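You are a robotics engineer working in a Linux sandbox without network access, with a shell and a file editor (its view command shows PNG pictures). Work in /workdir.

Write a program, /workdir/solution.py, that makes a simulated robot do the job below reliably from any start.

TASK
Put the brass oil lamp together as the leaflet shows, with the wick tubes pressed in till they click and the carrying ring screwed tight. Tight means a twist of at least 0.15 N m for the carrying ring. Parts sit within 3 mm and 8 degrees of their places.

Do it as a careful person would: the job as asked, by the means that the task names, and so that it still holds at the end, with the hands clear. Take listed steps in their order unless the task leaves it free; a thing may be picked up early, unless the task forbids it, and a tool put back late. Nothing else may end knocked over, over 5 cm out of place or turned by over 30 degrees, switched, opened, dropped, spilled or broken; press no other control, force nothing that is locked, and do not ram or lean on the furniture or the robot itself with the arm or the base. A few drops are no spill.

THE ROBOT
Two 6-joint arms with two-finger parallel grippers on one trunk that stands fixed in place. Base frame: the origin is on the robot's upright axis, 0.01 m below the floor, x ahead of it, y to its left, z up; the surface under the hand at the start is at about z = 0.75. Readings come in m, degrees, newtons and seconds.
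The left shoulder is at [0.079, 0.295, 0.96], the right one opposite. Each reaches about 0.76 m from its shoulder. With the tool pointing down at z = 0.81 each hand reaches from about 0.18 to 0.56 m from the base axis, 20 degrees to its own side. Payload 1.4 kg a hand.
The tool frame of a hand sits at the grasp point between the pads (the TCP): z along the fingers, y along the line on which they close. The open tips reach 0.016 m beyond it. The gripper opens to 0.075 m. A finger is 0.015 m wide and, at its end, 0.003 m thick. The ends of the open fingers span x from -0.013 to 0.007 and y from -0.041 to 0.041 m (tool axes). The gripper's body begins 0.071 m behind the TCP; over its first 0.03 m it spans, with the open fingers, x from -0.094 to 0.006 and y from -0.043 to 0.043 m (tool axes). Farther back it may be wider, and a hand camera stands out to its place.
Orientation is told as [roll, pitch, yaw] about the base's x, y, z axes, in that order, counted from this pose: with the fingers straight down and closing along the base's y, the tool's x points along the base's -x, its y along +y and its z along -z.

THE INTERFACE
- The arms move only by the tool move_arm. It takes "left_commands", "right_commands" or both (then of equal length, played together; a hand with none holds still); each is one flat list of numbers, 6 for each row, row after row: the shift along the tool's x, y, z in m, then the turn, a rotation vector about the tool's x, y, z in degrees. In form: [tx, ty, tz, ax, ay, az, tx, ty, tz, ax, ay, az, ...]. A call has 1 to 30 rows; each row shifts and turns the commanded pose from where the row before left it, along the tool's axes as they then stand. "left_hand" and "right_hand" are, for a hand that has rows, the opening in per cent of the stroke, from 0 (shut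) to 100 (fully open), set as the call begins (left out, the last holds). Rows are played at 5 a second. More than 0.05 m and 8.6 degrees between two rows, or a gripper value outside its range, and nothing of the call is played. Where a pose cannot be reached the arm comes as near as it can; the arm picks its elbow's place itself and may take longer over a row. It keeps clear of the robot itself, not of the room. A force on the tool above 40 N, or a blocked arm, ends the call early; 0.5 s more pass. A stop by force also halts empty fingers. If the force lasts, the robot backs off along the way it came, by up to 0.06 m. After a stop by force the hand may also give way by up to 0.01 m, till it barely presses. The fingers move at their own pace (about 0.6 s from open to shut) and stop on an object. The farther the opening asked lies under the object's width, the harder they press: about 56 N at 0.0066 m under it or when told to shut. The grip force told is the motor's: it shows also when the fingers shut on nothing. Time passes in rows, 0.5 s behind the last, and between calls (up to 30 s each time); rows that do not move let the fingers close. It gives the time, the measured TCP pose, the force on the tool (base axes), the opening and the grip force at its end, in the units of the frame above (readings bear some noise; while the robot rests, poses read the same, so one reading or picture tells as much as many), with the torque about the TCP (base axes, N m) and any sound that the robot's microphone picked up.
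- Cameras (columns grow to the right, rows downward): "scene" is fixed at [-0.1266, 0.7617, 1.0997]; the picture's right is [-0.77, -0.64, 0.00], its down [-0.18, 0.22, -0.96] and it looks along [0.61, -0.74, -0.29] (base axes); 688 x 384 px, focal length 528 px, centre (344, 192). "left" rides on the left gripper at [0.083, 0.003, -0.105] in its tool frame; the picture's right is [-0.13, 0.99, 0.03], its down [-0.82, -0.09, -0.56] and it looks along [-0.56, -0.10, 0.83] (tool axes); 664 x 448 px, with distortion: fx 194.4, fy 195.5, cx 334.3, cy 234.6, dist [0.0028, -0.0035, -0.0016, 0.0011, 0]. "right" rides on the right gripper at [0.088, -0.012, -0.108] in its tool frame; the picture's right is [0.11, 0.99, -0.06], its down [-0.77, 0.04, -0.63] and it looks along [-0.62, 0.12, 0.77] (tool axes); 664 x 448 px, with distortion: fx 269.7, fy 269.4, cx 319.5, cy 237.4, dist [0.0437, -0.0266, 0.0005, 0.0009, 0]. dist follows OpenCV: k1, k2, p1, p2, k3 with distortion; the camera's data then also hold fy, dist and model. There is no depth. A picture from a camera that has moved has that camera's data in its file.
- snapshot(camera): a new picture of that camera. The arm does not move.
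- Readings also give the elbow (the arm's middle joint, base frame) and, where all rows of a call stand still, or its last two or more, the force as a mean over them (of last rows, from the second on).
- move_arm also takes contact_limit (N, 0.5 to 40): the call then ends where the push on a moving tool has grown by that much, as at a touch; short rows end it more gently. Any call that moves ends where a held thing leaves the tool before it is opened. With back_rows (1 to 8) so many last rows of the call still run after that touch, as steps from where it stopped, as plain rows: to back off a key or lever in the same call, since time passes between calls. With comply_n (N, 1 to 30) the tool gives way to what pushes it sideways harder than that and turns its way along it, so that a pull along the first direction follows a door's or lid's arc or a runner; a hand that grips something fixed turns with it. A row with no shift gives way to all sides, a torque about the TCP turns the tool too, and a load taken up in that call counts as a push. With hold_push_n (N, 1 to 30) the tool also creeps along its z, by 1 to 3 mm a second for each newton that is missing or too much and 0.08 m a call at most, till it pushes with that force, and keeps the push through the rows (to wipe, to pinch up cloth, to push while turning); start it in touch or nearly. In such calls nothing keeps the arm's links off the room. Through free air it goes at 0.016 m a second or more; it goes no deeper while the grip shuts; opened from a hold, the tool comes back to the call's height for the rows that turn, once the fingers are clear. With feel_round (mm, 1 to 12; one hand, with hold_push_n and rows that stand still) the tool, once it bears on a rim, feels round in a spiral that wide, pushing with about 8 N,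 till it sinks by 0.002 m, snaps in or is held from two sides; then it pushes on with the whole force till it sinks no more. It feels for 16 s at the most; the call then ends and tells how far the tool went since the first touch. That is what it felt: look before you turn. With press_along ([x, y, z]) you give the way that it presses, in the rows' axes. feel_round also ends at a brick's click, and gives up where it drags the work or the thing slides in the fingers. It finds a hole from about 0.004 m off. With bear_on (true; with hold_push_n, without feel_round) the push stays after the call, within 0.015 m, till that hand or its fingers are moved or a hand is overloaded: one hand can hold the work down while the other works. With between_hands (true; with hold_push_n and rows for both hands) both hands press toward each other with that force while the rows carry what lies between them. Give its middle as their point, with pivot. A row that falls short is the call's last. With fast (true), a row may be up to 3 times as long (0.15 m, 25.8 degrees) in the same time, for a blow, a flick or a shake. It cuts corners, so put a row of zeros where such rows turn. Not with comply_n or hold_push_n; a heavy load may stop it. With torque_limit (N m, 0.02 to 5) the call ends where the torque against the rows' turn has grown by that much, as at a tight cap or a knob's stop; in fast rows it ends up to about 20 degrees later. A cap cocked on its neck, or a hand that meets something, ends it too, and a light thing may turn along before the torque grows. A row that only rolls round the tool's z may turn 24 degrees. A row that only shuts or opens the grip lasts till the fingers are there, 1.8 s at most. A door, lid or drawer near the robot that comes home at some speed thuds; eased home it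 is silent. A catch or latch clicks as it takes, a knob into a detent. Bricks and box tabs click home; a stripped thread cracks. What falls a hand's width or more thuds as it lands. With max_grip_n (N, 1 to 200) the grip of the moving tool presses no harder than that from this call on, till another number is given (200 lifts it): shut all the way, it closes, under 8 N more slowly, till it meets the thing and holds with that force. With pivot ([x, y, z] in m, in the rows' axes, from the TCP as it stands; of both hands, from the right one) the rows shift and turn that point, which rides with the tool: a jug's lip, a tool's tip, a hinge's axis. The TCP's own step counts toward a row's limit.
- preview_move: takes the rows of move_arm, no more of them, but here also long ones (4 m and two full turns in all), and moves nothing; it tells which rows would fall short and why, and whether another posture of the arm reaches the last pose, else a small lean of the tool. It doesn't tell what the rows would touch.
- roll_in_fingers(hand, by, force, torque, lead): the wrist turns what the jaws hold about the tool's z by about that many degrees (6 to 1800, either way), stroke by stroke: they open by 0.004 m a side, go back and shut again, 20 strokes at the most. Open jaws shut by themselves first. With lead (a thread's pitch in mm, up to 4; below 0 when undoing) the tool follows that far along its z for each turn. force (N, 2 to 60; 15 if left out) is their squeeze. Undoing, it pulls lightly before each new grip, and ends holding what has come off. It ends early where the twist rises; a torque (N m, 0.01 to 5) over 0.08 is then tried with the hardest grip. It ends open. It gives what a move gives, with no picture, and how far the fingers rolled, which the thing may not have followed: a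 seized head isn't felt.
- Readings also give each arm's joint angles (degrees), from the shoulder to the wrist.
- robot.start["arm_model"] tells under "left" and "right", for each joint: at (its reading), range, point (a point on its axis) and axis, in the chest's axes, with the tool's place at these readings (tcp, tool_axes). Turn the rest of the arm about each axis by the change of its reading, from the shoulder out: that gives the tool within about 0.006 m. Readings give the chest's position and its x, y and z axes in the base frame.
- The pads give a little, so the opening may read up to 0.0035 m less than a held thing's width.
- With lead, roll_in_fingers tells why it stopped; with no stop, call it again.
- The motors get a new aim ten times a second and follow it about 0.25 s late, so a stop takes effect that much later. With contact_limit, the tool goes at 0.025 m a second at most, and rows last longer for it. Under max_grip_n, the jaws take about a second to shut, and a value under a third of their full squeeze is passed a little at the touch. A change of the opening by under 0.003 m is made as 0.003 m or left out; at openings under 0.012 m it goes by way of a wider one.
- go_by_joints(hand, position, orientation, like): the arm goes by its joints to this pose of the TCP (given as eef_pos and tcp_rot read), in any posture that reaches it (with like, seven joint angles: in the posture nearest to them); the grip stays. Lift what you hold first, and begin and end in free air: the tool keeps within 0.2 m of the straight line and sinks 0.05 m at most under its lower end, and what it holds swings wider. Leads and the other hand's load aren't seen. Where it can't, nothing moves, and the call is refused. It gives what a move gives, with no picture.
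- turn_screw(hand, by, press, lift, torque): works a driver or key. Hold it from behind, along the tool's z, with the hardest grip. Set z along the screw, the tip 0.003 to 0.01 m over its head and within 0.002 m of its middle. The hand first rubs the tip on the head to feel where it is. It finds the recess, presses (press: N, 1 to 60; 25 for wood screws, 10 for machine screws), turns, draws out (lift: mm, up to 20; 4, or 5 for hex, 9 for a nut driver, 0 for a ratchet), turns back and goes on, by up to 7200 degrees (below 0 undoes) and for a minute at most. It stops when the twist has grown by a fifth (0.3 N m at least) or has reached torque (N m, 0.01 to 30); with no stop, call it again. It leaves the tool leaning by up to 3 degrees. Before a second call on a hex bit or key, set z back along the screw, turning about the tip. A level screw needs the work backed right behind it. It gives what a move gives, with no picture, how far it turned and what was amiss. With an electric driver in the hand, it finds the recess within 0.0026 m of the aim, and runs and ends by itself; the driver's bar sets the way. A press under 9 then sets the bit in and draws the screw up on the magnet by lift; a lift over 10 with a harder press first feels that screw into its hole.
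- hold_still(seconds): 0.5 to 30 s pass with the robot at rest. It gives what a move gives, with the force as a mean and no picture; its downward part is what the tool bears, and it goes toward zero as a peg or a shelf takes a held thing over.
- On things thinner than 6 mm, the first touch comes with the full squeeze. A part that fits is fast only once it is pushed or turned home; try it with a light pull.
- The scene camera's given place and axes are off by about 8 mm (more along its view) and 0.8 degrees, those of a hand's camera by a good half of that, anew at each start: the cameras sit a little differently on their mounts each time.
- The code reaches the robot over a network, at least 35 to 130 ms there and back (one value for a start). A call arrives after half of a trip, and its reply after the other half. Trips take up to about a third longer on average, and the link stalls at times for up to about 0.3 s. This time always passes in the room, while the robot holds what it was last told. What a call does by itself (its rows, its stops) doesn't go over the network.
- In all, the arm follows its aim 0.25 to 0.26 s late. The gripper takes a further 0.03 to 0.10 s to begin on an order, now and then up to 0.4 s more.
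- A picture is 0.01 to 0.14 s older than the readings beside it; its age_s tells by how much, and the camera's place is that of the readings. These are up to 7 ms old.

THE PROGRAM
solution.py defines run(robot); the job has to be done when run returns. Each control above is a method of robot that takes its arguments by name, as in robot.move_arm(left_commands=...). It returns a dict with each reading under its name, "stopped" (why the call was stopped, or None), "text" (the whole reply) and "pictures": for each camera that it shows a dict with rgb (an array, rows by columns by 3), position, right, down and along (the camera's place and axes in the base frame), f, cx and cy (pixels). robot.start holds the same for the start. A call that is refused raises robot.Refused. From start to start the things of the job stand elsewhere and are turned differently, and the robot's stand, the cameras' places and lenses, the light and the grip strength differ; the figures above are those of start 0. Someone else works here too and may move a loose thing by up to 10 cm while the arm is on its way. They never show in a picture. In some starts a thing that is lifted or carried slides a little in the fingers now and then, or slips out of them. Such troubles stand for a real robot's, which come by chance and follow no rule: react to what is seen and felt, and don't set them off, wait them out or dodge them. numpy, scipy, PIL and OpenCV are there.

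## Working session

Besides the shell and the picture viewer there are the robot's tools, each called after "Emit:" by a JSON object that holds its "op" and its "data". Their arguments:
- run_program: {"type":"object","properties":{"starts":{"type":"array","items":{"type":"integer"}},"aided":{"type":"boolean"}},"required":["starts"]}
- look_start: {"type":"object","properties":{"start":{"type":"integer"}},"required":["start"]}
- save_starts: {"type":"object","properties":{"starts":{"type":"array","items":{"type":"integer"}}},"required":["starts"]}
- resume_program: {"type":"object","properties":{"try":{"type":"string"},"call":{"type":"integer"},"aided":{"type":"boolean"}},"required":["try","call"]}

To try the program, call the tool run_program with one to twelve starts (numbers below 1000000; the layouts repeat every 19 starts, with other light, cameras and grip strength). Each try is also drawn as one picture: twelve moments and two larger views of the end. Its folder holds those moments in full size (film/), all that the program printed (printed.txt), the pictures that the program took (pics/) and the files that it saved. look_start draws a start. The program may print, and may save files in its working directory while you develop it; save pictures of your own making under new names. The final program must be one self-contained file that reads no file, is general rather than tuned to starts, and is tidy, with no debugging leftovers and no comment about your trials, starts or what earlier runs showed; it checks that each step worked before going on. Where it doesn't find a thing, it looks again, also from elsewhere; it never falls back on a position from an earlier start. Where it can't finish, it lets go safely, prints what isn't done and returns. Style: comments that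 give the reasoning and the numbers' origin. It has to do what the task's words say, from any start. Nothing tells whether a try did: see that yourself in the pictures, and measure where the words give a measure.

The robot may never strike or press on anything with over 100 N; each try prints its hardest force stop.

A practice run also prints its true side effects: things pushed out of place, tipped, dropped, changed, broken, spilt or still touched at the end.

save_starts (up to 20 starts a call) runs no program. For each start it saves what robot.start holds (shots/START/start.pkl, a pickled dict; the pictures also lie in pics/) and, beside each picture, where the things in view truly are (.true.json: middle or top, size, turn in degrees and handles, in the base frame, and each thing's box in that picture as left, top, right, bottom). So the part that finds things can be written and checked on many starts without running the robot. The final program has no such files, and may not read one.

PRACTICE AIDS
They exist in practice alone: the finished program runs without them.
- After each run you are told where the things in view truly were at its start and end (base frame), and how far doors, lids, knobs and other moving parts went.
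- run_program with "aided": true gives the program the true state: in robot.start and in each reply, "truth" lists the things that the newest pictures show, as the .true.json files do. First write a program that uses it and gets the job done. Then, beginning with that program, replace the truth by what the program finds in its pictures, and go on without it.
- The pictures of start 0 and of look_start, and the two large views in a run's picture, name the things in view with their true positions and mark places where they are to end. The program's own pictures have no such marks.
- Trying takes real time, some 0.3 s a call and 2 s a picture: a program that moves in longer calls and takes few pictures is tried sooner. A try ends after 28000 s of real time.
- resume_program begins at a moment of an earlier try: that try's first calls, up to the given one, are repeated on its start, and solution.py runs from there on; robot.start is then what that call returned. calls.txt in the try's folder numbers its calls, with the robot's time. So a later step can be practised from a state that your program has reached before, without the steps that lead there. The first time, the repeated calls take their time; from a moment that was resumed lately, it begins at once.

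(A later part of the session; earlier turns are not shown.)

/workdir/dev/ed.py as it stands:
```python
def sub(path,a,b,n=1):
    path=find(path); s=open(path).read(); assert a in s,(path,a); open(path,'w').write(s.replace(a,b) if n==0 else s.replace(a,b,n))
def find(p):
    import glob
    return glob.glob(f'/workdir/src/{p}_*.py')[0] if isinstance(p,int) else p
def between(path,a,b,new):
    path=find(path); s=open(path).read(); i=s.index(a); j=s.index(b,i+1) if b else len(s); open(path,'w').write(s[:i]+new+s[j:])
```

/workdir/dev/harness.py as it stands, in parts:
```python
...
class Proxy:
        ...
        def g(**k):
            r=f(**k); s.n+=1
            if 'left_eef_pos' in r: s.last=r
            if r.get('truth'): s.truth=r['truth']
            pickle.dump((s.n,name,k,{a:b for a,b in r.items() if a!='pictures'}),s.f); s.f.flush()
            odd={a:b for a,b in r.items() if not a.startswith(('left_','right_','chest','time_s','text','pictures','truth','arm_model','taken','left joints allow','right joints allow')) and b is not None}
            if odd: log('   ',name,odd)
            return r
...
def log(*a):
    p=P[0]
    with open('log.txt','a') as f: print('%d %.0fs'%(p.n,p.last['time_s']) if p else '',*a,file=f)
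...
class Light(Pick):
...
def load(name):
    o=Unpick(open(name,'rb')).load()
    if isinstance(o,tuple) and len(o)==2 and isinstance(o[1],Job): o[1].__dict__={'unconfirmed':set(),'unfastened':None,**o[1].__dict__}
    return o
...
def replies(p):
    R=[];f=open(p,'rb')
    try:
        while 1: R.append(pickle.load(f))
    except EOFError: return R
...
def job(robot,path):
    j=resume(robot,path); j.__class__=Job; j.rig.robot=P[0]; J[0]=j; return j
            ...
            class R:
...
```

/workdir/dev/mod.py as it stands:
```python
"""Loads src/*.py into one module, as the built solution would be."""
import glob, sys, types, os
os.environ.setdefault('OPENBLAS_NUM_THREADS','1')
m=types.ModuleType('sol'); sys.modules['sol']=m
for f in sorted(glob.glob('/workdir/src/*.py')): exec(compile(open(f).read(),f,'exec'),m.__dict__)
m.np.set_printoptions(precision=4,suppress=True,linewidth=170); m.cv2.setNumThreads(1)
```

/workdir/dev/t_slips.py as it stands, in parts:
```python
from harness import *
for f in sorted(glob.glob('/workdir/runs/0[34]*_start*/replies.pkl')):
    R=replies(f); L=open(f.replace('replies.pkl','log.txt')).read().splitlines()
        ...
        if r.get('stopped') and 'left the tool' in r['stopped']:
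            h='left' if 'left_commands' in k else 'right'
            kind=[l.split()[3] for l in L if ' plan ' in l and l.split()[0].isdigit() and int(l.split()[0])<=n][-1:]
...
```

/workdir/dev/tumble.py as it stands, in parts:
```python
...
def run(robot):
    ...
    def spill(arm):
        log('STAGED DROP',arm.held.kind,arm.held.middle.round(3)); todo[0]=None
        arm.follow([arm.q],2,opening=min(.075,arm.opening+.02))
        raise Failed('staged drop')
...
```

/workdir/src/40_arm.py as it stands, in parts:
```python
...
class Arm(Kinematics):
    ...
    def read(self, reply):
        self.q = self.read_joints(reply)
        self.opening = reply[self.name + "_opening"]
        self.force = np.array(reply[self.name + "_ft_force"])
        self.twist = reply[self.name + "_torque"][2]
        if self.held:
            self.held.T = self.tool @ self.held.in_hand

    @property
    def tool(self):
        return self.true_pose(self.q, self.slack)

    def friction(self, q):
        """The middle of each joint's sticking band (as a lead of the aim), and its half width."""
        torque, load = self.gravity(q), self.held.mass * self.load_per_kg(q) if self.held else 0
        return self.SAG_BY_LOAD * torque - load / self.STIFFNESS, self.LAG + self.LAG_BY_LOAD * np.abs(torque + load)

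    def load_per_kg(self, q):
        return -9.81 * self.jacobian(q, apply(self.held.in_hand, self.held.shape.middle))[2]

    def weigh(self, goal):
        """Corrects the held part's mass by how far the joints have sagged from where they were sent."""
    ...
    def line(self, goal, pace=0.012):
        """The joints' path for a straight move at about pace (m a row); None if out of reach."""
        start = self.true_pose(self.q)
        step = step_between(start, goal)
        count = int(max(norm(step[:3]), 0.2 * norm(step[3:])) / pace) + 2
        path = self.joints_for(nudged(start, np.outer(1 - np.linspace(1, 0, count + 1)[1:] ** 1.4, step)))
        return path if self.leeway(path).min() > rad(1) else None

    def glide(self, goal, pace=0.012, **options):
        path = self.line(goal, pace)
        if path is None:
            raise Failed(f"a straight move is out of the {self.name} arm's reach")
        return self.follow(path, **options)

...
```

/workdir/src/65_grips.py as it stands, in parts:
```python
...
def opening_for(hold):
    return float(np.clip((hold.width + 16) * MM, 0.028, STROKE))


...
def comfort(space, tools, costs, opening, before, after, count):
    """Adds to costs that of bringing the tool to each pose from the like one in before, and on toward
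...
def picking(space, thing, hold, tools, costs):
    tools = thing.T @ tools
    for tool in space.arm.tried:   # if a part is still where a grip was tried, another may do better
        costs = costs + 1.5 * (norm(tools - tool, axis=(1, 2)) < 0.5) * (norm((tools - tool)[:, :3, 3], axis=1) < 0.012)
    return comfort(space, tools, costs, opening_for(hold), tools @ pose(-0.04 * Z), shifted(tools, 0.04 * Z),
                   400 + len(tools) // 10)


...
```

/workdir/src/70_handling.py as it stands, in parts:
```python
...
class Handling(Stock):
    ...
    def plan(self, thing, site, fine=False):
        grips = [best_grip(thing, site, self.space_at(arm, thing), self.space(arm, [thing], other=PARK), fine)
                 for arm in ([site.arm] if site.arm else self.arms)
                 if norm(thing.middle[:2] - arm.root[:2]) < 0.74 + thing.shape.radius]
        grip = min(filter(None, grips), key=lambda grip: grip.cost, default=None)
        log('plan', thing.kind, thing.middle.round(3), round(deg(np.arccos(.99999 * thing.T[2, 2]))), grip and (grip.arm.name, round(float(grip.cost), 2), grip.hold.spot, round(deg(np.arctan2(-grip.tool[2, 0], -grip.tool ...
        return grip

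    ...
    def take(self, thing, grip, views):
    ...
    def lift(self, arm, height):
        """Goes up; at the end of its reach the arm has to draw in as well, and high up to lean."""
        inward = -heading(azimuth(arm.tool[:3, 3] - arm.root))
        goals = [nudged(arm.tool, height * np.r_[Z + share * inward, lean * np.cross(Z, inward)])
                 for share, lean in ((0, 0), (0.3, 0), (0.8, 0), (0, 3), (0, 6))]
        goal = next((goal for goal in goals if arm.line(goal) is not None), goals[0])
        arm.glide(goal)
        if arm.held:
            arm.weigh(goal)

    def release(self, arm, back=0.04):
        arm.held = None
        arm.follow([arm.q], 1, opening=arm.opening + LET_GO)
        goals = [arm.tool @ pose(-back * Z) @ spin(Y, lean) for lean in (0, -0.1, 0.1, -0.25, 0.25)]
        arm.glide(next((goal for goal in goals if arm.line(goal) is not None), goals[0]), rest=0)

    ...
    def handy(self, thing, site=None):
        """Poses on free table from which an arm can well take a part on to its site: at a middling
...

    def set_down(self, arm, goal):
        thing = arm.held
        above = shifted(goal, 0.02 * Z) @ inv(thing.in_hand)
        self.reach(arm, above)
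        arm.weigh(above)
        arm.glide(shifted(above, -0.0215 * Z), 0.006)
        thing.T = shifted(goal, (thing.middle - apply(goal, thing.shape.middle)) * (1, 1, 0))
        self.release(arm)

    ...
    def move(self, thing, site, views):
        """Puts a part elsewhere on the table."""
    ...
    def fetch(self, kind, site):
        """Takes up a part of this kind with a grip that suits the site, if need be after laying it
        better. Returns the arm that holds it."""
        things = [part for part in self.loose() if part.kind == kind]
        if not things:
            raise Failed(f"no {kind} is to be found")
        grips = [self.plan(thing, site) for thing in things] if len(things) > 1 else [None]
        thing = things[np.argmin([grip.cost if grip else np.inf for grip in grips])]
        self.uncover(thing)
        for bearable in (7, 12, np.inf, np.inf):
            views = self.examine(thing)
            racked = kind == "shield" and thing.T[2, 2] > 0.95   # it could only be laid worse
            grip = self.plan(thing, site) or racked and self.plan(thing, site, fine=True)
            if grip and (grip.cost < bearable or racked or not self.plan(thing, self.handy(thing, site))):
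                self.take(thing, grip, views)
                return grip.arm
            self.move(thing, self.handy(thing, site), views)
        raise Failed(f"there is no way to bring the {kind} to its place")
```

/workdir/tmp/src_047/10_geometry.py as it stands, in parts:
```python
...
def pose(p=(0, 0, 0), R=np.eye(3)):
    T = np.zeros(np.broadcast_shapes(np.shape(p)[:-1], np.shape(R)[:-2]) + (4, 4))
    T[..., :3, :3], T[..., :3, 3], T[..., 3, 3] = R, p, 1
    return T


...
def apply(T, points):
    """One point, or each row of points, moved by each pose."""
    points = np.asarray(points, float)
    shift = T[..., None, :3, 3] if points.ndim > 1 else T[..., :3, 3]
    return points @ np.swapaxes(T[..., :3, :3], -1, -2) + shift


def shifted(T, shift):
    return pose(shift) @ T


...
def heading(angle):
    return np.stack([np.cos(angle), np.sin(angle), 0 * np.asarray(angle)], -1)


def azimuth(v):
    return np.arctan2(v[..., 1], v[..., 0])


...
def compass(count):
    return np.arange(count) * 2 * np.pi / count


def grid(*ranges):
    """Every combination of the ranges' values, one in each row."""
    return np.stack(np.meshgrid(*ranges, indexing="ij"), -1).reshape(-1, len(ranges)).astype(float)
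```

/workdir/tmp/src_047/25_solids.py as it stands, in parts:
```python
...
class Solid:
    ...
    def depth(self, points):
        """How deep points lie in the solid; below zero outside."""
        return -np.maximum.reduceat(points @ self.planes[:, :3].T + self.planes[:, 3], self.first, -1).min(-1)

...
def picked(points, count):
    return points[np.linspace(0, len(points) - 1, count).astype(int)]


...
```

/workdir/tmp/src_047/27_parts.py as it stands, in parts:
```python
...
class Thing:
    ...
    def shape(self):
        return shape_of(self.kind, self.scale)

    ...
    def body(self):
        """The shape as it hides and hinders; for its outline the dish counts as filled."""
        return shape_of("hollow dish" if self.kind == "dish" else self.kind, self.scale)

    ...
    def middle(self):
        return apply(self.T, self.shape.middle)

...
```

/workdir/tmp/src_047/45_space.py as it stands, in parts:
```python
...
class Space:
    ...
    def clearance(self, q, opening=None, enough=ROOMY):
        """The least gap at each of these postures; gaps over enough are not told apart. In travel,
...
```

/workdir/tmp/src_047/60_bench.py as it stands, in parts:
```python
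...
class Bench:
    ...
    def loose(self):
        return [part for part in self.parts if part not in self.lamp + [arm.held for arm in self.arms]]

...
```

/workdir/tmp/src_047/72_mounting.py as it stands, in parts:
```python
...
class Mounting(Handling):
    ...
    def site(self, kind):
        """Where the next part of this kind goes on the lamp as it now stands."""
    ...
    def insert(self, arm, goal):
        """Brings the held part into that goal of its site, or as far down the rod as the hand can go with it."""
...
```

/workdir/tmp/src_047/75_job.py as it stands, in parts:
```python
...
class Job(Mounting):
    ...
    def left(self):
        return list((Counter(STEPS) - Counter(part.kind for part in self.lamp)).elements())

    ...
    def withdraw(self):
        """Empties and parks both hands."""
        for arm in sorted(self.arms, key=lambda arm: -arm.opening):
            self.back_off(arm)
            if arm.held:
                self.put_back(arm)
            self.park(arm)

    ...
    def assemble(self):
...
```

```bash
cd /workdir && grep -n -A4 "STAGED DROP" runs/049_start81/log.txt | grep -B3 -A1 "mass" | cut -c1-160 | head -40; cd dev; python - <<'E'
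from harness import *
import re
for s in (81,86,87):
    L=open(f'/workdir/runs/049_start{s}/log.txt').read().splitlines(); R=replies(f'/workdir/runs/049_start{s}/replies.pkl')
    for l in L:
        if 'STAGED DROP' in l:
            n=int(l.split()[0]); h='left' if 'left_commands' in R[n][2] else 'right'
            print(s,l.split()[4],n,[(k.get(h+'_hand'),r[h+'_opening']) for _,_,k,r in R[n:n+5] if h+'_opening' in r])
E
sed -n 1,60p ../src/25_solids.py
```

```text
81 baluster 208 [(59.73333333333333, 0.0448), (0.0, 0.0148), (0.0, 0.0), (None, 0.0), (None, 0.0)]
81 ball 381 [(59.46666666666667, 0.0446), (0.0, 0.0247), (0.0, 0.0), (None, 0.0), (None, 0.0)]
81 cap 788 [(45.2, 0.0338), (0.0, 0.0178), (0.0, 0.0), (None, 0.0), (None, 0.0)]
81 cap 915 [(44.8, 0.0336), (0.0, 0.0186), (0.0, 0.0), (None, 0.0), (None, 0.0)]
81 cap 979 [(45.06666666666667, 0.0338), (0.0, 0.0202), (0.0, 0.0), (None, 0.0), (None, 0.0)]
81 cap 1133 [(44.266666666666666, 0.0332), (0.0, 0.0182), (0.0, 0.0008), (0.0, 0.0008), (None, 0.0008)]
81 cap 1430 [(44.53333333333333, 0.0334), (0.0, 0.0154), (0.0, 0.0), (None, 0.0), (None, 0.0)]
81 cap 1493 [(44.266666666666666, 0.0332), (0.0, 0.0212), (0.0, 0.0008), (0.0, 0.0008), (None, 0.0008)]
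81 cap 1702 [(44.53333333333333, 0.0335), (0.0, 0.0185), (0.0, 0.0), (None, 0.0), (None, 0.0)]
81 cap 1763 [(44.53333333333333, 0.0334), (0.0, 0.0), (None, 0.0), (None, 0.0)]
86 tube 203 [(68.93333333333334, 0.0519), (0.0, 0.0369), (0.0, 0.0188), (0.0, 0.0), (None, 0.0)]
86 dish 361 [(53.46666666666667, 0.0403), (0.0, 0.0154), (0.0, 0.0), (None, 0.0), (None, 0.0)]
86 ball 461 [(63.2, 0.0473), (0.0, 0.0222), (0.0, 0.0), (None, 0.0), (None, 0.0)]
86 tube 853 [(46.4, 0.035), (0.0, 0.0101), (0.0, 0.0), (None, 0.0), (None, 0.0)]
86 tube 1040 [(46.66666666666667, 0.0352), (0.0, 0.0101), (0.0, 0.0), (None, 0.0), (None, 0.0)]
86 cap 1236 [(46.13333333333333, 0.0348), (0.0, 0.0188), (0.0, 0.0), (None, 0.0), (None, 0.0)]
86 cap 1299 [(45.86666666666667, 0.0346), (0.0, 0.0196), (0.0, 0.0), (14.666666666666666, 0.011), (None, 0.011)]
86 cap 1469 [(45.46666666666666, 0.034), (0.0, 0.0194), (0.0, 0.0), (None, 0.0), (None, 0.0)]
86 cap 1530 [(45.2, 0.0338), (0.0, 0.0129), (0.0, 0.0), (14.666666666666666, 0.0108), (None, 0.011)]
86 ring 1763 [(34.53333333333333, 0.0258), (0.0, 0.0), (None, 0.0), (None, 0.0), (None, 0.0)]
86 shield 2022 [(28.933333333333334, 0.0219), (0.0, 0.0), (None, 0.0), (None, 0.0), (None, 0.0)]
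87 dish 249 [(54.0, 0.0403), (0.0, 0.0158), (0.0, 0.0), (None, 0.0), (None, 0.0)]
87 tube 596 [(47.333333333333336, 0.0356), (0.0, 0.0104), (0.0, 0.0), (None, 0.0), (None, 0.0)]
87 cap 810 [(45.86666666666667, 0.0346), (0.0, 0.0194), (0.0, 0.0), (None, 0.0), (None, 0.0)]
87 cap 871 [(45.33333333333334, 0.0342), (0.0, 0.0198), (0.0, 0.0), (None, 0.0), (None, 0.0)]
87 ring 1189 [(34.400000000000006, 0.0259), (0.0, 0.0036), (0.0, 0.0), (None, 0.0), (None, 0.0)]
# ------------------------------------------------------------------ solids

class Solid:
    """A body made of convex lumps, each given by its corners."""

    def __init__(self, lumps):
        self.lumps = [np.asarray(lump, float) for lump in lumps]
        ends, sides, planes = [], [], []
        for lump in self.lumps:
            hull = ConvexHull(lump)
            face, corner = np.nonzero(hull.neighbors > np.arange(hull.nsimplex)[:, None])
            normals = hull.equations[np.c_[face, hull.neighbors[face, corner]], :3]
            bent = (normals[:, 0] * normals[:, 1]).sum(1) < 1 - 1e-7
            ends.append(lump[hull.simplices[face[:, None], (corner[:, None] + [1, 2]) % 3]][bent])
            sides.append(normals[bent])
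            planes.append(np.unique(hull.equations.round(7), axis=0))
        self.ends, self.sides, self.planes = (np.concatenate(a) for a in (ends, sides, planes))
        self.first = np.cumsum([0] + [len(p) for p in planes[:-1]])
        self.corners = np.vstack(self.lumps)
        self.middle = (self.corners.min(0) + self.corners.max(0)) / 2
        self.radius = norm(self.corners - self.middle, axis=1).max()

    def depth(self, points):
        """How deep points lie in the solid; below zero outside."""
        return -np.maximum.reduceat(points @ self.planes[:, :3].T + self.planes[:, 3], self.first, -1).min(-1)

    def first_hit(self, eye, points, skin=0.0):
        """Where rays from the eye (0) through points (1) enter the solid; inf if they pass it.
        The solid counts as thicker by skin."""
        hit = np.full(len(points), np.inf)
        near = norm(cross(unit(points - eye), self.middle - eye), axis=1) < self.radius + abs(skin)
        slope = np.float32((points[near] - eye) @ self.planes[:, :3].T + 1e-12)
        at = np.float32(skin - self.planes[:, :3] @ eye - self.planes[:, 3]) / slope
        enter = np.maximum.reduceat(np.where(slope < 0, at, 0), self.first, 1)
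        leave = np.minimum.reduceat(np.where(slope > 0, at, np.inf), self.first, 1)
        hit[near] = np.where(enter < leave, enter, np.inf).min(1)
        return hit

    def edges(self, eye, spacing):
        """Points on the rims and sharp creases that face the eye, hidden or not: their places,
        the edges' directions, the outward directions, and which of them are on rims."""
        facing = np.einsum("nka,na->nk", self.sides, eye - self.ends[:, 0]) > 0
        rim = facing[:, 0] != facing[:, 1]
        chosen = np.flatnonzero(rim | facing.all(1) & ((self.sides[:, 0] * self.sides[:, 1]).sum(1) < 0.5))
        along = self.ends[chosen, 1] - self.ends[chosen, 0]
        length = norm(cross(along, unit(eye - self.ends[chosen, 0])), axis=1) + 1e-9
        marks = np.arange(spacing / 2, length.sum(), spacing)
        k = np.searchsorted(length.cumsum(), marks)
        points = self.ends[chosen[k], 1] - along[k] * ((length.cumsum()[k] - marks) / length[k])[:, None]
        return points, unit(along[k]), unit(self.sides[chosen[k]].sum(1)), rim[chosen[k]]

    def surface(self):
        return thinned(np.vstack([face_points(lump) for lump in self.lumps]), 0.003)

    @functools.cache
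    def layer(self, gap):
        """Points that lie about this far off its faces, or under them."""
        points = np.vstack([p + gap * unit(p - p.mean(0)) for p in map(face_points, self.lumps)])
        return points[self.depth(points) < -gap / 2] if gap > 0 else points
```

```bash
cd /workdir; grep -h " closed 0.00" runs/04[149]*/log.txt | awk '{print $4}' | sort | uniq -c | tr '\n' ';'; echo; grep -B12 -A14 "RETRY the lid has jammed" runs/049_start87/log.txt | grep -v "seated\|yaw" | cut -c1-170; echo; grep -B42 "RETRY the tube does not go in" runs/049_start86/log.txt | grep "plan\|closed\|missed\|measure\|sought" | cut -c1-170 | head -20
```

```text
      8 0.0016;      5 0.0017;     13 0.0018;     10 0.0019;      3 0.002;      2 0.0021;      1 0.0022;      2 0.0053;      1 0.0054;      3 0.0055;      1 0.0056;      6 0.0057;      8 0.0058;      5 0.0059;      1 0.006;      1 0.0069;      9 0.007;      3 0.0072;      3 0.0073;      5 0.0074;      3 0.0075;      6 0.0076;
1043 1686s plan lid [ 0.576 -0.175  0.752] 0 ('right', 0.27, (0, 0, 17), 28, array([ 0.37 , -0.069,  0.893]), 0)
1046 1691s refit lid [-0.1 -0.   0.1] [0.63 0.61 0.58]
1050 1696s   arrived [0.3 0.1 0.5] [ -2.3  -1.  -41.2]
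1052 1698s   closed 0.0162 [ 0.9 -1.   0.4 15.5 -2.5  4. ]
1055 1705s mass 0.1111294431697663
1060 1710s measure [  0.7   0.5  -0.5 -22.6  -3.9  -2.1] lamp [-0.6 -0.6 -0.7  0.6] [0.5 0.4] [0.68 0.64]
1063 1714s measure [-0.1 -0.3 -0.3  5.  -2.  -0.5] lamp [-0.  -0.2  1.5  0.1] [0.53 0.41] [0.72 0.77]
1066 1718s trimmed [ -0.6   0.2   4.1   1.8 -12.5  -2.4]
1067 1720s entered [ -0.3  -0.1  -5.6 -15.2   5.1  -3.3] [-1.  -0.8 -1.2]
1069 1720s measure [ 0.1 -0.2  0.3  2.5 -1.4  0.6] lamp [-0.4  0.5  0.  -0. ] [0.54 0.4 ] [0.72 0.75]
1070 1722s lowered 0.0227 [-0.2  0.1  2.1  1.5 -1.8 -0.8] [1.3 1.2 0.8] 0.0162
1071 1724s lowered 0.0 [  0.7   0.3  23.   17.5 -27.3  -1.8] [-5.1 -3.1 15.6] 0.0162
1071 1724s RETRY the lid has jammed
1093 1766s mass 0.10747443737115432
1098 1772s measure [ -0.1   0.1   0.  -17.3  15.3  -2.1] lamp [-0.7 -0.4 -1.   0.5] [0.54 0.42] [0.72 0.7 ]
1101 1775s measure [-0.2 -0.1 -0.3  7.2 -1.  -1.1] lamp [-0.1  0.4  1.1 -0.9] [0.51 0.41] [0.71 0.74]
1103 1778s trimmed [ 0.   0.1  3.9 10.5 -9.5 -2.1]
1104 1779s entered [-0.3 -0.1 -6.1 -6.6 12.4 -2.2] [-0.5  0.5 -0.7]
1106 1779s measure [ 0.3 -0.2  0.3  4.9 -2.9  0.4] lamp [-0.2  0.1  0.2 -1.1] [0.53 0.44] [0.73 0.74]
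1107 1782s lowered 0.0227 [ 0.3 -0.9  0.2 -3.1 -1.5 -4.1] [ 1.1 -0.9  0.4] 0.0162
1108 1783s lowered 0.0 [ 0.5 -0.8  0.9 -0.4 -2.6 -4.6] [0.1 1.2 0.3] 0.0162

658 1132s plan tube [0.557 0.202 0.736] 90 ('left', 3.81, (0, 0, 15.5), -42, array([ 0.397, -0.021,  0.861]), 0)
667 1147s   closed 0.0148 [ -0.1   0.5   0.8 -12.7  -9.2  -3. ]
675 1162s measure [  0.1  -0.2   1.1 -28.9  10.    0.1] lamp [-0.5 -1.4  1.5 19.7] [0.31 0.57] [0.7  0.43]
678 1165s measure [ 0.2 -0.1 -0.5  7.2 -0.7  0.4] lamp [-0.5 -0.4 -0.1 -2.2] [0.36 0.61] [0.7 0.5]
685 1172s measure [-1.1 -1.   0.6 -2.7 -4.4 -1.2] lamp [ 1.1  0.7 -0.4 10.2] [0.35 0.52] [0.67 0.45]
685 1172s missed [ -2.3  -2.2  -0.3 -14.1  25.   -2. ] [-1.6  1.7  2.8]
688 1174s measure [ 0.2  0.3 -0.7 -7.   3.4  0.1] lamp [-0.8 -0.8  0.4 -4.1] [0.34 0.6 ] [0.72 0.47]
697 1183s measure [ 0.5  0.4  0.4 -5.7  6.3  0.8] lamp [ 0.1  0.2 -0.4 -8.2] [0.3  0.59] [0.7  0.44]
697 1183s missed [ -1.9  -0.9  -0.7 -17.6  24.9   8. ] [-1.7  0.8  2.2]
700 1185s measure [ 0.2  0.2 -0.2  6.5 -4.7 -0. ] lamp [-0.1 -0.5  0.3 -6.9] [0.32 0.55] [0.69 0.48]
709 1194s measure [-0.6 -0.9  0.7  9.3 -5.7 -1.2] lamp [ 0.6  0.8 -0.4  5.4] [0.3  0.56] [0.66 0.46]
709 1194s missed [ -2.2  -2.8  -0.6 -18.8  28.8   2. ] [-1.   1.3  3.4]
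712 1196s measure [-0.1 -0.  -0.5 -5.2 -3.6 -0.5] lamp [-0.5 -0.7  0.4 -2. ] [0.35 0.54] [0.69 0.5 ]
721 1206s measure [  0.9   0.8   0.2 -18.9  15.7   1.4] lamp [-0.   0.2 -0.3  1.3] [0.31 0.55] [0.69 0.49]
721 1206s missed [  0.2   0.3  -0.7 -29.7  31.1   5.2] [-1.6  0.7  2.2]
724 1208s measure [ 0.  -0.  -0.5  9.8 -5.8 -0.1] lamp [-0.  -0.4  0.3  1.5] [0.34 0.57] [0.69 0.51]
731 1215s measure [-0.5 -0.6  0.6  1.9 -3.6 -0.3] lamp [ 0.7  0.9 -0.4 -1.6] [0.35 0.58] [0.71 0.43]
731 1215s missed [-2.  -1.1 -0.6 -2.5 18.6  4.5] [-1.4  1.4  2. ]
734 1217s measure [-0.1  0.1 -0.5 -4.3  1.3 -0.1] lamp [-0.5 -0.9  0.4 11.2] [0.34 0.59] [0.68 0.49]
740 1222s measure [ 0.2  0.1  0.5 -0.9  2.6  0.6] lamp [  0.1   0.3  -0.3 -11.4] [0.3  0.58] [0.67 0.44]
```

```bash
cd /workdir && awk '/STAGED DROP ring/{p=1} p' runs/049_start82/log.txt | grep "plan\|closed\|SETBACK\|RETRY\|STAGED\|found\|nudge\|put back\|checkpoint 1" | cut -c1-175 | sed 's/array//; s/np.float64//g' | uniq -f2 | head -90
```

```text
1542 2561s STAGED DROP ring [ 0.384 -0.318  0.841]
1543 2562s SETBACK staged drop 
1586 2632s found ring [ 0.354 -0.283  0.751] 0.38 z -2.2
1604 2665s plan ring [ 0.355 -0.283  0.75 ] 100 None
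1604 2665s plan ring [ 0.355 -0.283  0.75 ] 100 ('right', 23.1, (0, 0, 9), -126, ([0.351, 0.132, 0.755]), 95)
1612 2682s   closed 0.0211 [ 0.1  1.3  0.1 -3.3  0.5  8.9]
1612 2682s SETBACK the fingers missed the ring 
1655 2755s found ring [ 0.352 -0.285  0.75 ] 0.39 z -2.7
1673 2789s plan ring [ 0.352 -0.285  0.75 ] 101 None
1673 2789s plan ring [ 0.352 -0.285  0.75 ] 101 ('right', 25.43, (0, 0, 35), -87, ([0.328, 0.138, 0.755]), 95)
1679 2802s   closed 0.0312 [ 0.7 -1.8  1.4 -1.  -6.4 -1.7]
1679 2802s SETBACK the fingers missed the ring 
1722 2875s found ring [ 0.35  -0.287  0.75 ] 0.36 z -3.4
1740 2914s plan ring [ 0.351 -0.288  0.75 ] 99 None
1740 2914s plan ring [ 0.351 -0.288  0.75 ] 99 ('right', 24.52, (0, 0, 35), -79, ([0.332, 0.143, 0.755]), 95)
1767 2956s SETBACK the fingers do not get to their place 
1801 3013s plan ring [ 0.35  -0.287  0.751] 99 None
1801 3013s nudge 4.245833154276636 [0.6317 0.7752 0.    ] 0.0
1806 3042s SETBACK there is no way to get hold of the ring 
1847 3113s found ring [ 0.375 -0.263  0.749] 0.38 z -3.3
1865 3151s plan ring [ 0.374 -0.262  0.75 ] 100 ('right', 17.68, (0, 0, 9), -60, ([ 0.369, -0.041,  0.927]), 0)
1865 3151s plan ring [ 0.374 -0.262  0.75 ] 100 ('right', 15.51, (0, 0, 9), -93, ([0.328, 0.138, 0.755]), 95)
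1872 3190s   closed 0.0178 [ 0.1  1.2  0.9 -5.6 -0.8  7.6]
1888 3225s plan ring [0.351 0.125 0.751] 99 ('left', 9.21, (0, 0, 9), 79, ([ 0.369, -0.041,  0.927]), 0)
1896 3241s   closed 0.0175 [-1.9  0.2  2.   4.1  0.6 -7.8]
2023 3530s checkpoint 16 rss 465 120 cpu 462 13:38
2023 3530s plan shield [ 0.488 -0.282  0.787] 1 ('right', 0.15, (0, 0, 50), 24, ([ 0.427, -0.107,  0.891]), 0)
2023 3530s plan shield [ 0.435 -0.302  0.787] 0 ('right', 0.14, (0, 0, 50), 24, ([ 0.427, -0.107,  0.891]), 0)
2029 3541s plan shield [ 0.437 -0.3    0.786] 1 ('right', 0.21, (0, 0, 50), 24, ([ 0.427, -0.107,  0.891]), 0)
2039 3556s   closed 0.0017 [ -0.    1.2   1.1 -12.6   2.2   6.4]
2044 3562s STAGED DROP shield [ 0.44  -0.255  0.864]
2045 3563s RETRY staged drop
2046 3564s SETBACK the shield is not put in 
2075 3611s found shield [ 0.423 -0.187  0.748] 0.68 z -1.3
2075 3611s plan shield [ 0.488 -0.282  0.787] 1 ('right', 0.15, (0, 0, 50), 24, ([ 0.427, -0.108,  0.89 ]), 0)
2075 3611s plan shield [ 0.423 -0.187  0.748] 94 None
2081 3628s plan shield [ 0.489 -0.282  0.786] 0 ('right', 0.12, (0, 0, 50), 24, ([ 0.427, -0.108,  0.89 ]), 0)
2091 3643s   closed 0.0017 [ 0.3 -1.7  1.5  7.8 -8.2 -7.8]
2127 3679s checkpoint 17 rss 465 120 cpu 481 13:40
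2135 3696s plan shield [ 0.422 -0.187  0.747] 95 None
2135 3696s plan shield [ 0.422 -0.187  0.747] 95 ('right', 8.79, (0, 0, 15), 107, ([0.321, 0.142, 0.752]), 94)
2152 3731s   closed 0.0161 [ 0.2 -1.7  1.5  4.8  2.6 -7.9]
2167 3764s plan shield [0.351 0.124 0.749] 94 None
2167 3764s plan shield [0.351 0.124 0.749] 94 ('left', 6.24, (0, 0, 15), 98, ([0.343, 0.184, 0.752]), 94)
2174 3783s   closed 0.0161 [ 0.5  0.7  0.7 -8.6  3.8 10.3]
2186 3801s plan shield [0.375 0.174 0.749] 95 None
2186 3801s plan shield [0.375 0.174 0.749] 95 ('left', 4.99, (0, 0, 15), 79, ([0.321, 0.142, 0.752]), 94)
2193 3818s   closed 0.0161 [-1.3  1.5  1.2  0.9 15.4  9.5]
2205 3836s plan shield [0.352 0.126 0.748] 95 None
2205 3836s plan shield [0.352 0.126 0.748] 95 ('left', 6.49, (0, 0, 15), 75, ([0.343, 0.184, 0.752]), 94)
2211 3854s   closed 0.0161 [-1.3  0.5  2.4  8.4  4.3 -1.4]
2217 3864s SETBACK there is no way to bring the shield to its place 
2240 3907s plan shield [0.376 0.174 0.749] 95 None
2240 3907s plan shield [0.376 0.174 0.749] 95 ('left', 6.39, (0, 0, 15), 79, ([0.321, 0.142, 0.752]), 94)
2248 3924s   closed 0.0161 [ -1.7   0.3   1.   13.9   4.  -10. ]
2260 3941s plan shield [0.352 0.125 0.748] 95 None
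2260 3941s plan shield [0.352 0.125 0.748] 95 ('right', 7.8, (0, 0, 15), 91, ([0.321, 0.142, 0.752]), 94)
2269 3968s   closed 0.0161 [-0.1  0.5  1.7 12.2 15.6 -3. ]
2283 3994s plan shield [0.353 0.123 0.749] 95 None
2283 3994s plan shield [0.353 0.123 0.749] 95 ('left', 7.82, (0, 0, 15), 99, ([0.343, 0.184, 0.752]), 94)
2289 4014s   closed 0.0161 [0.1 0.8 1.3 1.1 6.2 3.8]
2301 4032s plan shield [0.374 0.175 0.749] 95 None
2301 4032s plan shield [0.374 0.175 0.749] 95 ('left', 6.96, (0, 0, 15), 103, ([0.321, 0.142, 0.752]), 94)
2308 4048s   closed 0.0161 [-0.8  0.4  0.3  3.   4.6 -2.5]
2314 4057s SETBACK there is no way to bring the shield to its place 
2337 4101s plan shield [0.35  0.125 0.749] 95 None
2337 4101s plan shield [0.35  0.125 0.749] 95 ('left', 8.01, (0, 0, 15), 75, ([0.321, 0.192, 0.752]), 94)
2343 4121s   closed 0.0161 [-2.4 -0.4  2.3  6.6  3.9 -6. ]
2355 4138s plan shield [0.349 0.174 0.749] 95 None
2355 4138s plan shield [0.349 0.174 0.749] 95 ('left', 4.93, (0, 0, 15), 75, ([0.321, 0.142, 0.752]), 94)
2361 4154s   closed 0.0161 [-1.5  0.6  2.   9.1  5.5 -4.9]
2373 4172s plan shield [0.35  0.126 0.748] 95 None
2373 4172s plan shield [0.35  0.126 0.748] 95 ('right', 8.91, (0, 0, 15), -111, ([0.317, 0.175, 0.752]), 94)
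2383 4204s   closed 0.0158 [-1.8  0.1  0.6 -9.9 -6.2  8.3]
2398 4233s plan shield [0.359 0.172 0.75 ] 95 None
2398 4233s plan shield [0.359 0.172 0.75 ] 95 ('left', 4.91, (0, 0, 15), 75, ([0.321, 0.142, 0.752]), 94)
2405 4250s   closed 0.0161 [ 0.   0.8  1.7 -5.8  4.1  8.7]
2411 4261s SETBACK there is no way to bring the shield to its place 
2434 4306s plan shield [0.35  0.125 0.749] 95 None
2434 4306s plan shield [0.35  0.125 0.749] 95 ('right', 9.04, (0, 0, 15), 91, ([0.321, 0.142, 0.752]), 94)
2445 4337s   closed 0.0161 [-0.3  0.2  1.3  9.8 13.5 -4.2]
2459 4363s plan shield [0.35  0.119 0.749] 95 None
2459 4363s plan shield [0.35  0.119 0.749] 95 ('left', 9.12, (0, 0, 45), 95, ([0.343, 0.184, 0.752]), 94)
2467 4389s   closed 0.0456 [ 0.6 -0.6  0.4  4.3 -3.5 -1.6]
2479 4406s plan shield [0.374 0.174 0.749] 95 None
2479 4406s plan shield [0.374 0.174 0.749] 95 ('left', 7.94, (0, 0, 15), 79, ([0.321, 0.142, 0.752]), 94)
2487 4424s   closed 0.0161 [-1.1  1.2  1.6 -4.3 13.2 12.1]
2499 4441s plan shield [0.351 0.125 0.748] 95 None
2499 4441s plan shield [0.351 0.125 0.748] 95 ('left', 9.02, (0, 0, 45), 119, ([0.343, 0.184, 0.752]), 94)
2526 4489s SETBACK the fingers do not get to their place 
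```

```bash
cd /workdir && awk '$1>2526' runs/049_start82/log.txt | grep "plan\|closed\|SETBACK\|RETRY\|STAGED\|found\|nudge\|put back\|checkpoint 1" | cut -c1-175 | sed 's/array//; s/np.float64//g' | uniq -f2 | head -30; for s in 049_start80 049_start86 044_start57 044_start58 044_start62 044_start63; do echo $s; grep "plan shield" runs/$s/log.txt | grep " 9[0-9] (\| 9[0-9] None" | cut -c1-175 | sed 's/array//' | uniq -f2 | tail -4; done; cat dev/t_odd2.py
```

```text
2550 4535s plan shield [0.352 0.125 0.749] 95 None
2550 4535s plan shield [0.352 0.125 0.749] 95 ('left', 9.98, (0, 0, 15), 99, ([0.393, 0.209, 0.752]), 94)
2556 4554s   closed 0.0161 [ 0.3  1.2  0.1 -0.9  2.7  6.9]
2568 4571s plan shield [0.425 0.199 0.749] 95 None
2568 4571s plan shield [0.425 0.199 0.749] 95 ('left', 5.6, (0, 0, 15), 83, ([0.321, 0.242, 0.752]), 94)
2575 4586s   closed 0.0161 [-0.1 -0.9  1.2  3.8 -1.5 -2.3]
2587 4604s plan shield [0.352 0.225 0.748] 94 ('left', 8.45, (0, 0, 15), 66, ([0.312, 0.028, 0.89 ]), 0)
2593 4616s   closed 0.0161 [-3.7  0.1  2.3  7.8 14.2 -7.9]
2652 4672s checkpoint 18 rss 465 120 cpu 674 13:57
2652 4672s SETBACK no free way for the left arm 
049_start80
049_start86
044_start57
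044_start58
1469 2543s plan shield [ 0.427 -0.214  0.74 ] 96 ('right', 9.98, (0, 0, 15), 87, ([0.325, 0.125, 0.745]), 94)
1491 2596s plan shield [0.354 0.096 0.74 ] 95 ('left', 7.91, (0, 0, 15), 79, ([ 0.293, -0.06 ,  0.891]), 0)
1637 2799s plan shield [0.344 0.127 0.74 ] 95 ('left', 6.29, (0, 0, 15), 67, ([ 0.288, -0.061,  0.892]), 0)
1676 2869s plan shield [0.345 0.129 0.74 ] 95 ('left', 6.2, (0, 0, 15), 67, ([ 0.288, -0.061,  0.892]), 0)
044_start62
044_start63
"""plans for a part lying at random places: kind ck tilt runs..."""
from rect import *
sol.log=lambda*a:None
np.random.seed(2)
kind,ck,tilt=sys.argv[1:4]; tilt=float(tilt)
for run in sys.argv[4:]:
        n,j=load(f'/workdir/runs/{run}/ck_{ck}.pkl'); t=[p for p in j.loose() if p.kind==kind][0]
        room=j.room([t])
        while 1:
            p=np.r_[np.random.uniform(.3,.55),np.random.uniform(-.4,.4),0]
            if room[j.table.cell(p)]>t.shape.radius+.01: break
        t.T=pose(p)@spin(Z,np.random.uniform(0,7))@spin(X,rad(tilt))@pose(-t.shape.middle); t.T=shifted(t.T,Z*(j.table.z-t.lowest))
        site=j.site(kind); s=f'{kind} {run} seat dx {site.goals[0][0,3]-j.lamp[0].middle[0]:.2f} at {p[:2].round(2)}'; t0=time.time()
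        for bear in (7,12,1e9,1e9):
            g=j.plan(t,site)
            if g: s+=' [site %s %.1f %s lean %d]'%(g.arm.name[0],g.cost,g.hold.spot[2],deg(np.arctan2(-g.tool[2,0],-g.tool[2,2])))
            if g and g.cost<bear: break
            h=j.handy(t,site); g=j.plan(t,h) or j.plan(t,h,True)
            if not g: s+=' NONE'; break
            t.T=h.goals[g.goal]; s+=' move %s %.1f %s ->%d %s az%d'%(g.arm.name[0],g.cost,g.hold.spot[2],deg(np.arccos(t.T[2,2]*.99999)),t.middle[:2].round(2),deg(azimuth(t.T[:3,2])))
        else: s+=' FAIL'
        print(s,'%.0fs'%(time.time()-t0),flush=True)
```

```bash
cd /workdir/dev && python - <<'E'
from harness import *
c=Counter()
for f in sorted(glob.glob('/workdir/runs/0[34]*_start*/replies.pkl')):
    for o in {r[h+'_opening'] for n,name,k,r in replies(f) for h in('left','right') if r.get(h+'_opening',1)<.003}: c[o]+=1
print(sorted(c.items()))
E
grep -n "0.0008" ../src/*.py; grep -n "STROKE =" ../src/*.py
```

```text
[(0.0, 35), (0.0002, 1), (0.0004, 1), (0.0008, 1), (0.001, 2), (0.0014, 1), (0.0015, 2), (0.0016, 5), (0.0017, 6), (0.0018, 18), (0.0019, 10), (0.002, 9), (0.0021, 4), (0.0022, 3), (0.0023, 1), (0.0025, 1), (0.0026, 3), (0.0029, 1)]
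../src/40_arm.py:89:        if self.held and self.opening < 0.0008:
../src/75_job.py:171:            if arm.opening < (0.009 if threaded and thing.kind in STACK else 0.0008):   # on the rod, or on nothing
../src/20_kinematics.py:5:STROKE = 0.075
```

```bash
cd /workdir/dev && PYTHONPATH=. python - <<'E'
from ed import *
sub(40,'''    def friction(self, q):''','''    @property
    def slipped(self):
        """Whether the held part is gone. Empty fingers read up to 1 mm, a shield 1.4 mm and more."""
        return self.held and self.opening < (0.0012 if self.held.kind == "shield" else 0.003)

    def friction(self, q):''')
sub(40,"        if self.held and self.opening < 0.0008:\n","        if self.slipped:\n")
sub(75,"            if arm.opening < (0.009 if threaded and thing.kind in STACK else 0.0008):   # on the rod, or on nothing\n",
"            if arm.slipped or threaded and thing.kind in STACK and arm.opening < 0.009:   # or closed on the rod\n")
sub(70,'''        inward = -heading(azimuth(arm.tool[:3, 3] - arm.root))
''','''        if arm.held and self.under_lamp(arm.held):
            return arm.glide(self.way_out(arm), 0.005)
        inward = -heading(azimuth(arm.tool[:3, 3] - arm.root))
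''')
sub(70,'''    def release(self, arm, back=0.04):''','''    def under_lamp(self, thing):
        """Whether a part has fallen to where the lamp's dish or spouts overhang it."""
        return any(part.kind in ("dish", "font") and thing.middle[2] < part.middle[2] - 0.01
                   and 0.02 < norm((thing.middle - part.middle)[:2]) < part.shape.radius + thing.shape.radius
                   for part in self.lamp)

    def way_out(self, arm):
        """The end of the straight move on which the hand has most room, and its part catches least on the lamp."""
        space, outline = self.space(arm), picked(arm.held.surface, 100)

        def room(step):
            path = arm.line(shifted(arm.tool, step), 0.005)
            points = outline + np.linspace(0.1, 1, 12)[:, None, None] * step
            depths = np.max([part.body.depth(apply(inv(part.T), points)).max(1) for part in self.lamp], 0)
            return -np.inf if path is None else space.clearance(path, None, 0.006).mean() - 3 * depths.clip(-0.002).mean()
        ways = [np.cos(rise) * heading(toward) + np.sin(rise) * Z for toward, rise in grid(compass(16), rad([12, 25, 40, 65]))]
        return shifted(arm.tool, max(0.06 * np.array([Z] + ways), key=room))

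    def release(self, arm, back=0.04):''')
sub(65,'''    return comfort(space, tools, costs, opening_for(hold), tools @ pose(-0.04 * Z), shifted(tools, 0.04 * Z),
                   400 + len(tools) // 10)
''','''    before = tools @ pose(-0.04 * Z)
    on_lamp = thing.kind in SMALL and thing.lowest > space.floor + 0.05   # in its dish, it cannot go straight up
    after = before if on_lamp else shifted(tools, 0.04 * Z)
    return comfort(space, tools, costs, opening_for(hold), before, after, 400 + len(tools) // 10)
''')
sub(70,'''    def set_down(self, arm, goal):''','''    def halfway(self, thing, site):
        """The handy poses; those are cheapest that lie near the first from which a plan leads on to the site."""
        goals, costs = self.handy(thing, site)[:2]
        marks, untried, now = apply(goals, thing.shape.middle + np.outer((0, 0.06), Z)), costs.copy(), thing.T
        for _ in range(20):
            best = np.argmin(untried)
            apart = norm(marks - marks[best], axis=2).max(1)
            try:
                thing.T = goals[best]
                grip = self.plan(thing, site)
            finally:
                thing.T = now
            if grip and grip.cost < 12:
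                return Site(goals, costs + np.minimum(apart / 0.025, 6), 0)
            untried[apart < 0.05] = np.inf
        return Site(goals, costs, 0)

    def set_down(self, arm, goal):''')
sub(70,'''            if grip and (grip.cost < bearable or racked or not self.plan(thing, self.handy(thing, site))):
                self.take(thing, grip, views)
                return grip.arm
            self.move(thing, self.handy(thing, site), views)
''','''            better = None if grip and (grip.cost < bearable or racked) else self.halfway(thing, site)
            if grip and not (better and self.plan(thing, better)):
                self.take(thing, grip, views)
                return grip.arm
            self.move(thing, better, views)
''')
E
sed -i 's/h=j.handy(t,site)/h=j.halfway(t,site)/' t_odd2.py
cat > t_82.py <<'E'
from rect import *
sol.log=lambda*a:print(' ',*a) 
np.set_printoptions(precision=3,suppress=True,linewidth=200)
n,j=load('/workdir/runs/049_start82/ck_17.pkl'); t=[p for p in j.loose() if p.kind=='shield'][0]; site=j.site('shield')
for _ in range(3):
    t0=time.time(); h=j.halfway(t,site); g=j.plan(t,h); t.T=h.goals[g.goal]; print('moved',t.middle,time.time()-t0)
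    if j.plan(t,site): break
for k in (8,10,12):
    n,j=load(f'/workdir/runs/049_start88/ck_setback{k}.pkl'); arm=j.arms[0]; t0=time.time()
    print(j.under_lamp(arm.held),(j.way_out(arm)-arm.tool)[:3,3],'radial',(arm.held.middle-j.lamp[0].middle),time.time()-t0)
E
python t_82.py | cut -c1-170; ls ../runs/049_start79/ck_* | head -30 | tr '\n' ' '
```

```text
  plan shield [0.35  0.125 0.75 ] 94 None
  plan shield [0.375 0.15  0.75 ] 94 None
  plan shield [0.375 0.2   0.75 ] 94 None
  plan shield [0.325 0.125 0.75 ] 94 None
  plan shield [0.4   0.125 0.75 ] 94 None
  plan shield [0.425 0.2   0.75 ] 94 None
  plan shield [0.325 0.175 0.75 ] 94 ('left', 7.84, (0, 0, 15), 66, array([0.312, 0.026, 0.891]), 0)
  plan shield [ 0.423 -0.187  0.748] 94 ('right', 10.81, (0, 0, 15), 106, array([0.296, 0.167, 0.752]), 94)
moved [0.325 0.15  0.75 ] 21.55254101753235
  plan shield [0.325 0.15  0.75 ] 94 ('left', 10.26, (0, 0, 15), 66, array([0.312, 0.026, 0.891]), 0)
True [-0.038  0.038  0.025] radial [0.008 0.048 0.007] 0.9944391250610352
True [-0.038  0.038  0.025] radial [0.005 0.06  0.01 ] 0.8175115585327148
True [-0.038  0.038  0.025] radial [0.004 0.061 0.01 ] 0.7950649261474609
../runs/049_start79/ck_01.pkl ../runs/049_start79/ck_02.pkl ../runs/049_start79/ck_03.pkl ../runs/049_start79/ck_04.pkl ../runs/049_start79/ck_05.pkl ../runs/049_start79/ck_06.pkl ../runs/049_start79/ck_07.pkl ../runs/049_start79/ck_08.pkl ../runs/049_start79/ck_09.pkl ../runs/049_start79/ck_10.pkl ../runs/049_start79/ck_11.pkl ../runs/049_start79/ck_12.pkl ../runs/049_start79/ck_13.pkl ../runs/049_start79/ck_14.pkl ../runs/049_start79/ck_15.pkl ../runs/049_start79/ck_16.pkl ../runs/049_start79/ck_17.pkl ../runs/049_start79/ck_18.pkl ../runs/049_start79/ck_cal.pkl ../runs/049_start79/ck_setback1.pkl ../runs/049_start79/ck_setback10.pkl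 ../runs/049_start79/ck_setback11.pkl ../runs/049_start79/ck_setback2.pkl ../runs/049_start79/ck_setback3.pkl ../runs/049_start79/ck_setback4.pkl ../runs/049_start79/ck_setback5.pkl ../runs/049_start79/ck_setback6.pkl ../runs/049_start79/ck_setback7.pkl ../runs/049_start79/ck_setback8.pkl ../runs/049_start79/ck_setback9.pkl 
```

```bash
cd /workdir; cat > solution.py <<'E'
import sys; sys.path.insert(0,'/workdir/dev')
from rect import *
@guarded
def run(robot):
    j=job(robot,'049_start88/ck_12.pkl'); adv=Job.advance
    Job.advance=lambda s:len(s.lamp)<14 and adv(s)
    j.assemble(); j.withdraw(); log('END',j.left())
E
```

```text
(no output)
```

Emit:
{"op": "resume_program", "data": {"try": "049_start88", "call": 1334}}

```text
start 88: the program ran to its end; ended at 3931 s after 969 calls; force stops 0; side effects: none; picture: runs/050_start88/film.png
truly, at the start (base frame, m): lamp foot middle [0.529, 0.039, 0.849], turned -84.0 degrees; brass baluster middle [0.67, -0.035, 0.769], turned -102.0 degrees; drip dish middle [0.563, 0.255, 0.756], turned -121.0 degrees; ribbed ball middle [0.368, 0.12, 0.757], turned 11.0 degrees; four-spout oil font middle [0.417, -0.166, 0.765], turned -6.0 degrees; font lid middle [0.58, -0.152, 0.757], turned -179.0 degrees; snuffer cap middle [0.311, 0.389, 0.76], turned 51.0 degrees; snuffer cap middle [0.486, 0.453, 0.76], turned 119.0 degrees; snuffer cap middle [0.3, 0.326, 0.76], turned 8.0 degrees; snuffer cap middle [0.362, -0.038, 0.76], turned 119.0 degrees; shade arm middle [0.727, -0.091, 0.768], turned 178.0 degrees; brass shield middle [0.443, -0.292, 0.789], turned -90.0 degrees; brass shield middle [0.502, -0.29, 0.789], turned -178.0 degrees; wick tube middle [0.506, 0.374, 0.755], turned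 127.0 degrees; wick tube middle [0.598, 0.371, 0.755], turned -23.0 degrees; wick tube middle [0.35, 0.068, 0.755], turned 71.0 degrees
truly, at the end (base frame, m): lamp foot middle [0.401, -0.075, 0.849], turned -113.0 degrees; brass baluster middle [0.401, -0.074, 0.797], turned 177.0 degrees; drip dish middle [0.401, -0.075, 0.829], turned 131.0 degrees; ribbed ball middle [0.401, -0.074, 0.85], turned -3.0 degrees; four-spout oil font middle [0.401, -0.075, 0.879], turned 134.0 degrees; font lid middle [0.401, -0.075, 0.909], turned -173.0 degrees; snuffer cap middle [0.461, -0.075, 0.916], turned 83.0 degrees; snuffer cap middle [0.401, -0.014, 0.916], turned -130.0 degrees; snuffer cap middle [0.284, 0.316, 0.76], turned 7.0 degrees; snuffer cap middle [0.4, -0.135, 0.916], turned 54.0 degrees; shade arm middle [0.727, -0.091, 0.768], turned 178.0 degrees; brass shield middle [0.443, -0.292, 0.789], turned -93.0 degrees; brass shield middle [0.502, -0.29, 0.789], turned -179.0 degrees; wick tube middle [0.402, -0.014, 0.899], turned 152.0 degrees; wick tube middle [0.34, -0.074, 0.899], turned 153.0 degrees; wick tube middle [0.462, -0.075, 0.899], turned 114.0 degrees
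setback: the fingers do not get to their place
setback: the left arm was stopped: stopped in row 18 (left hand): the held thing left the tool; the commanded pose is now the measured one
setback: no free way for the left arm
setback: the lamp is not where it was
setback: the cap is not in its seat
setback: the cap is no longer where it was
setback: the fingers missed the cap
setback: the fingers missed the cap
```

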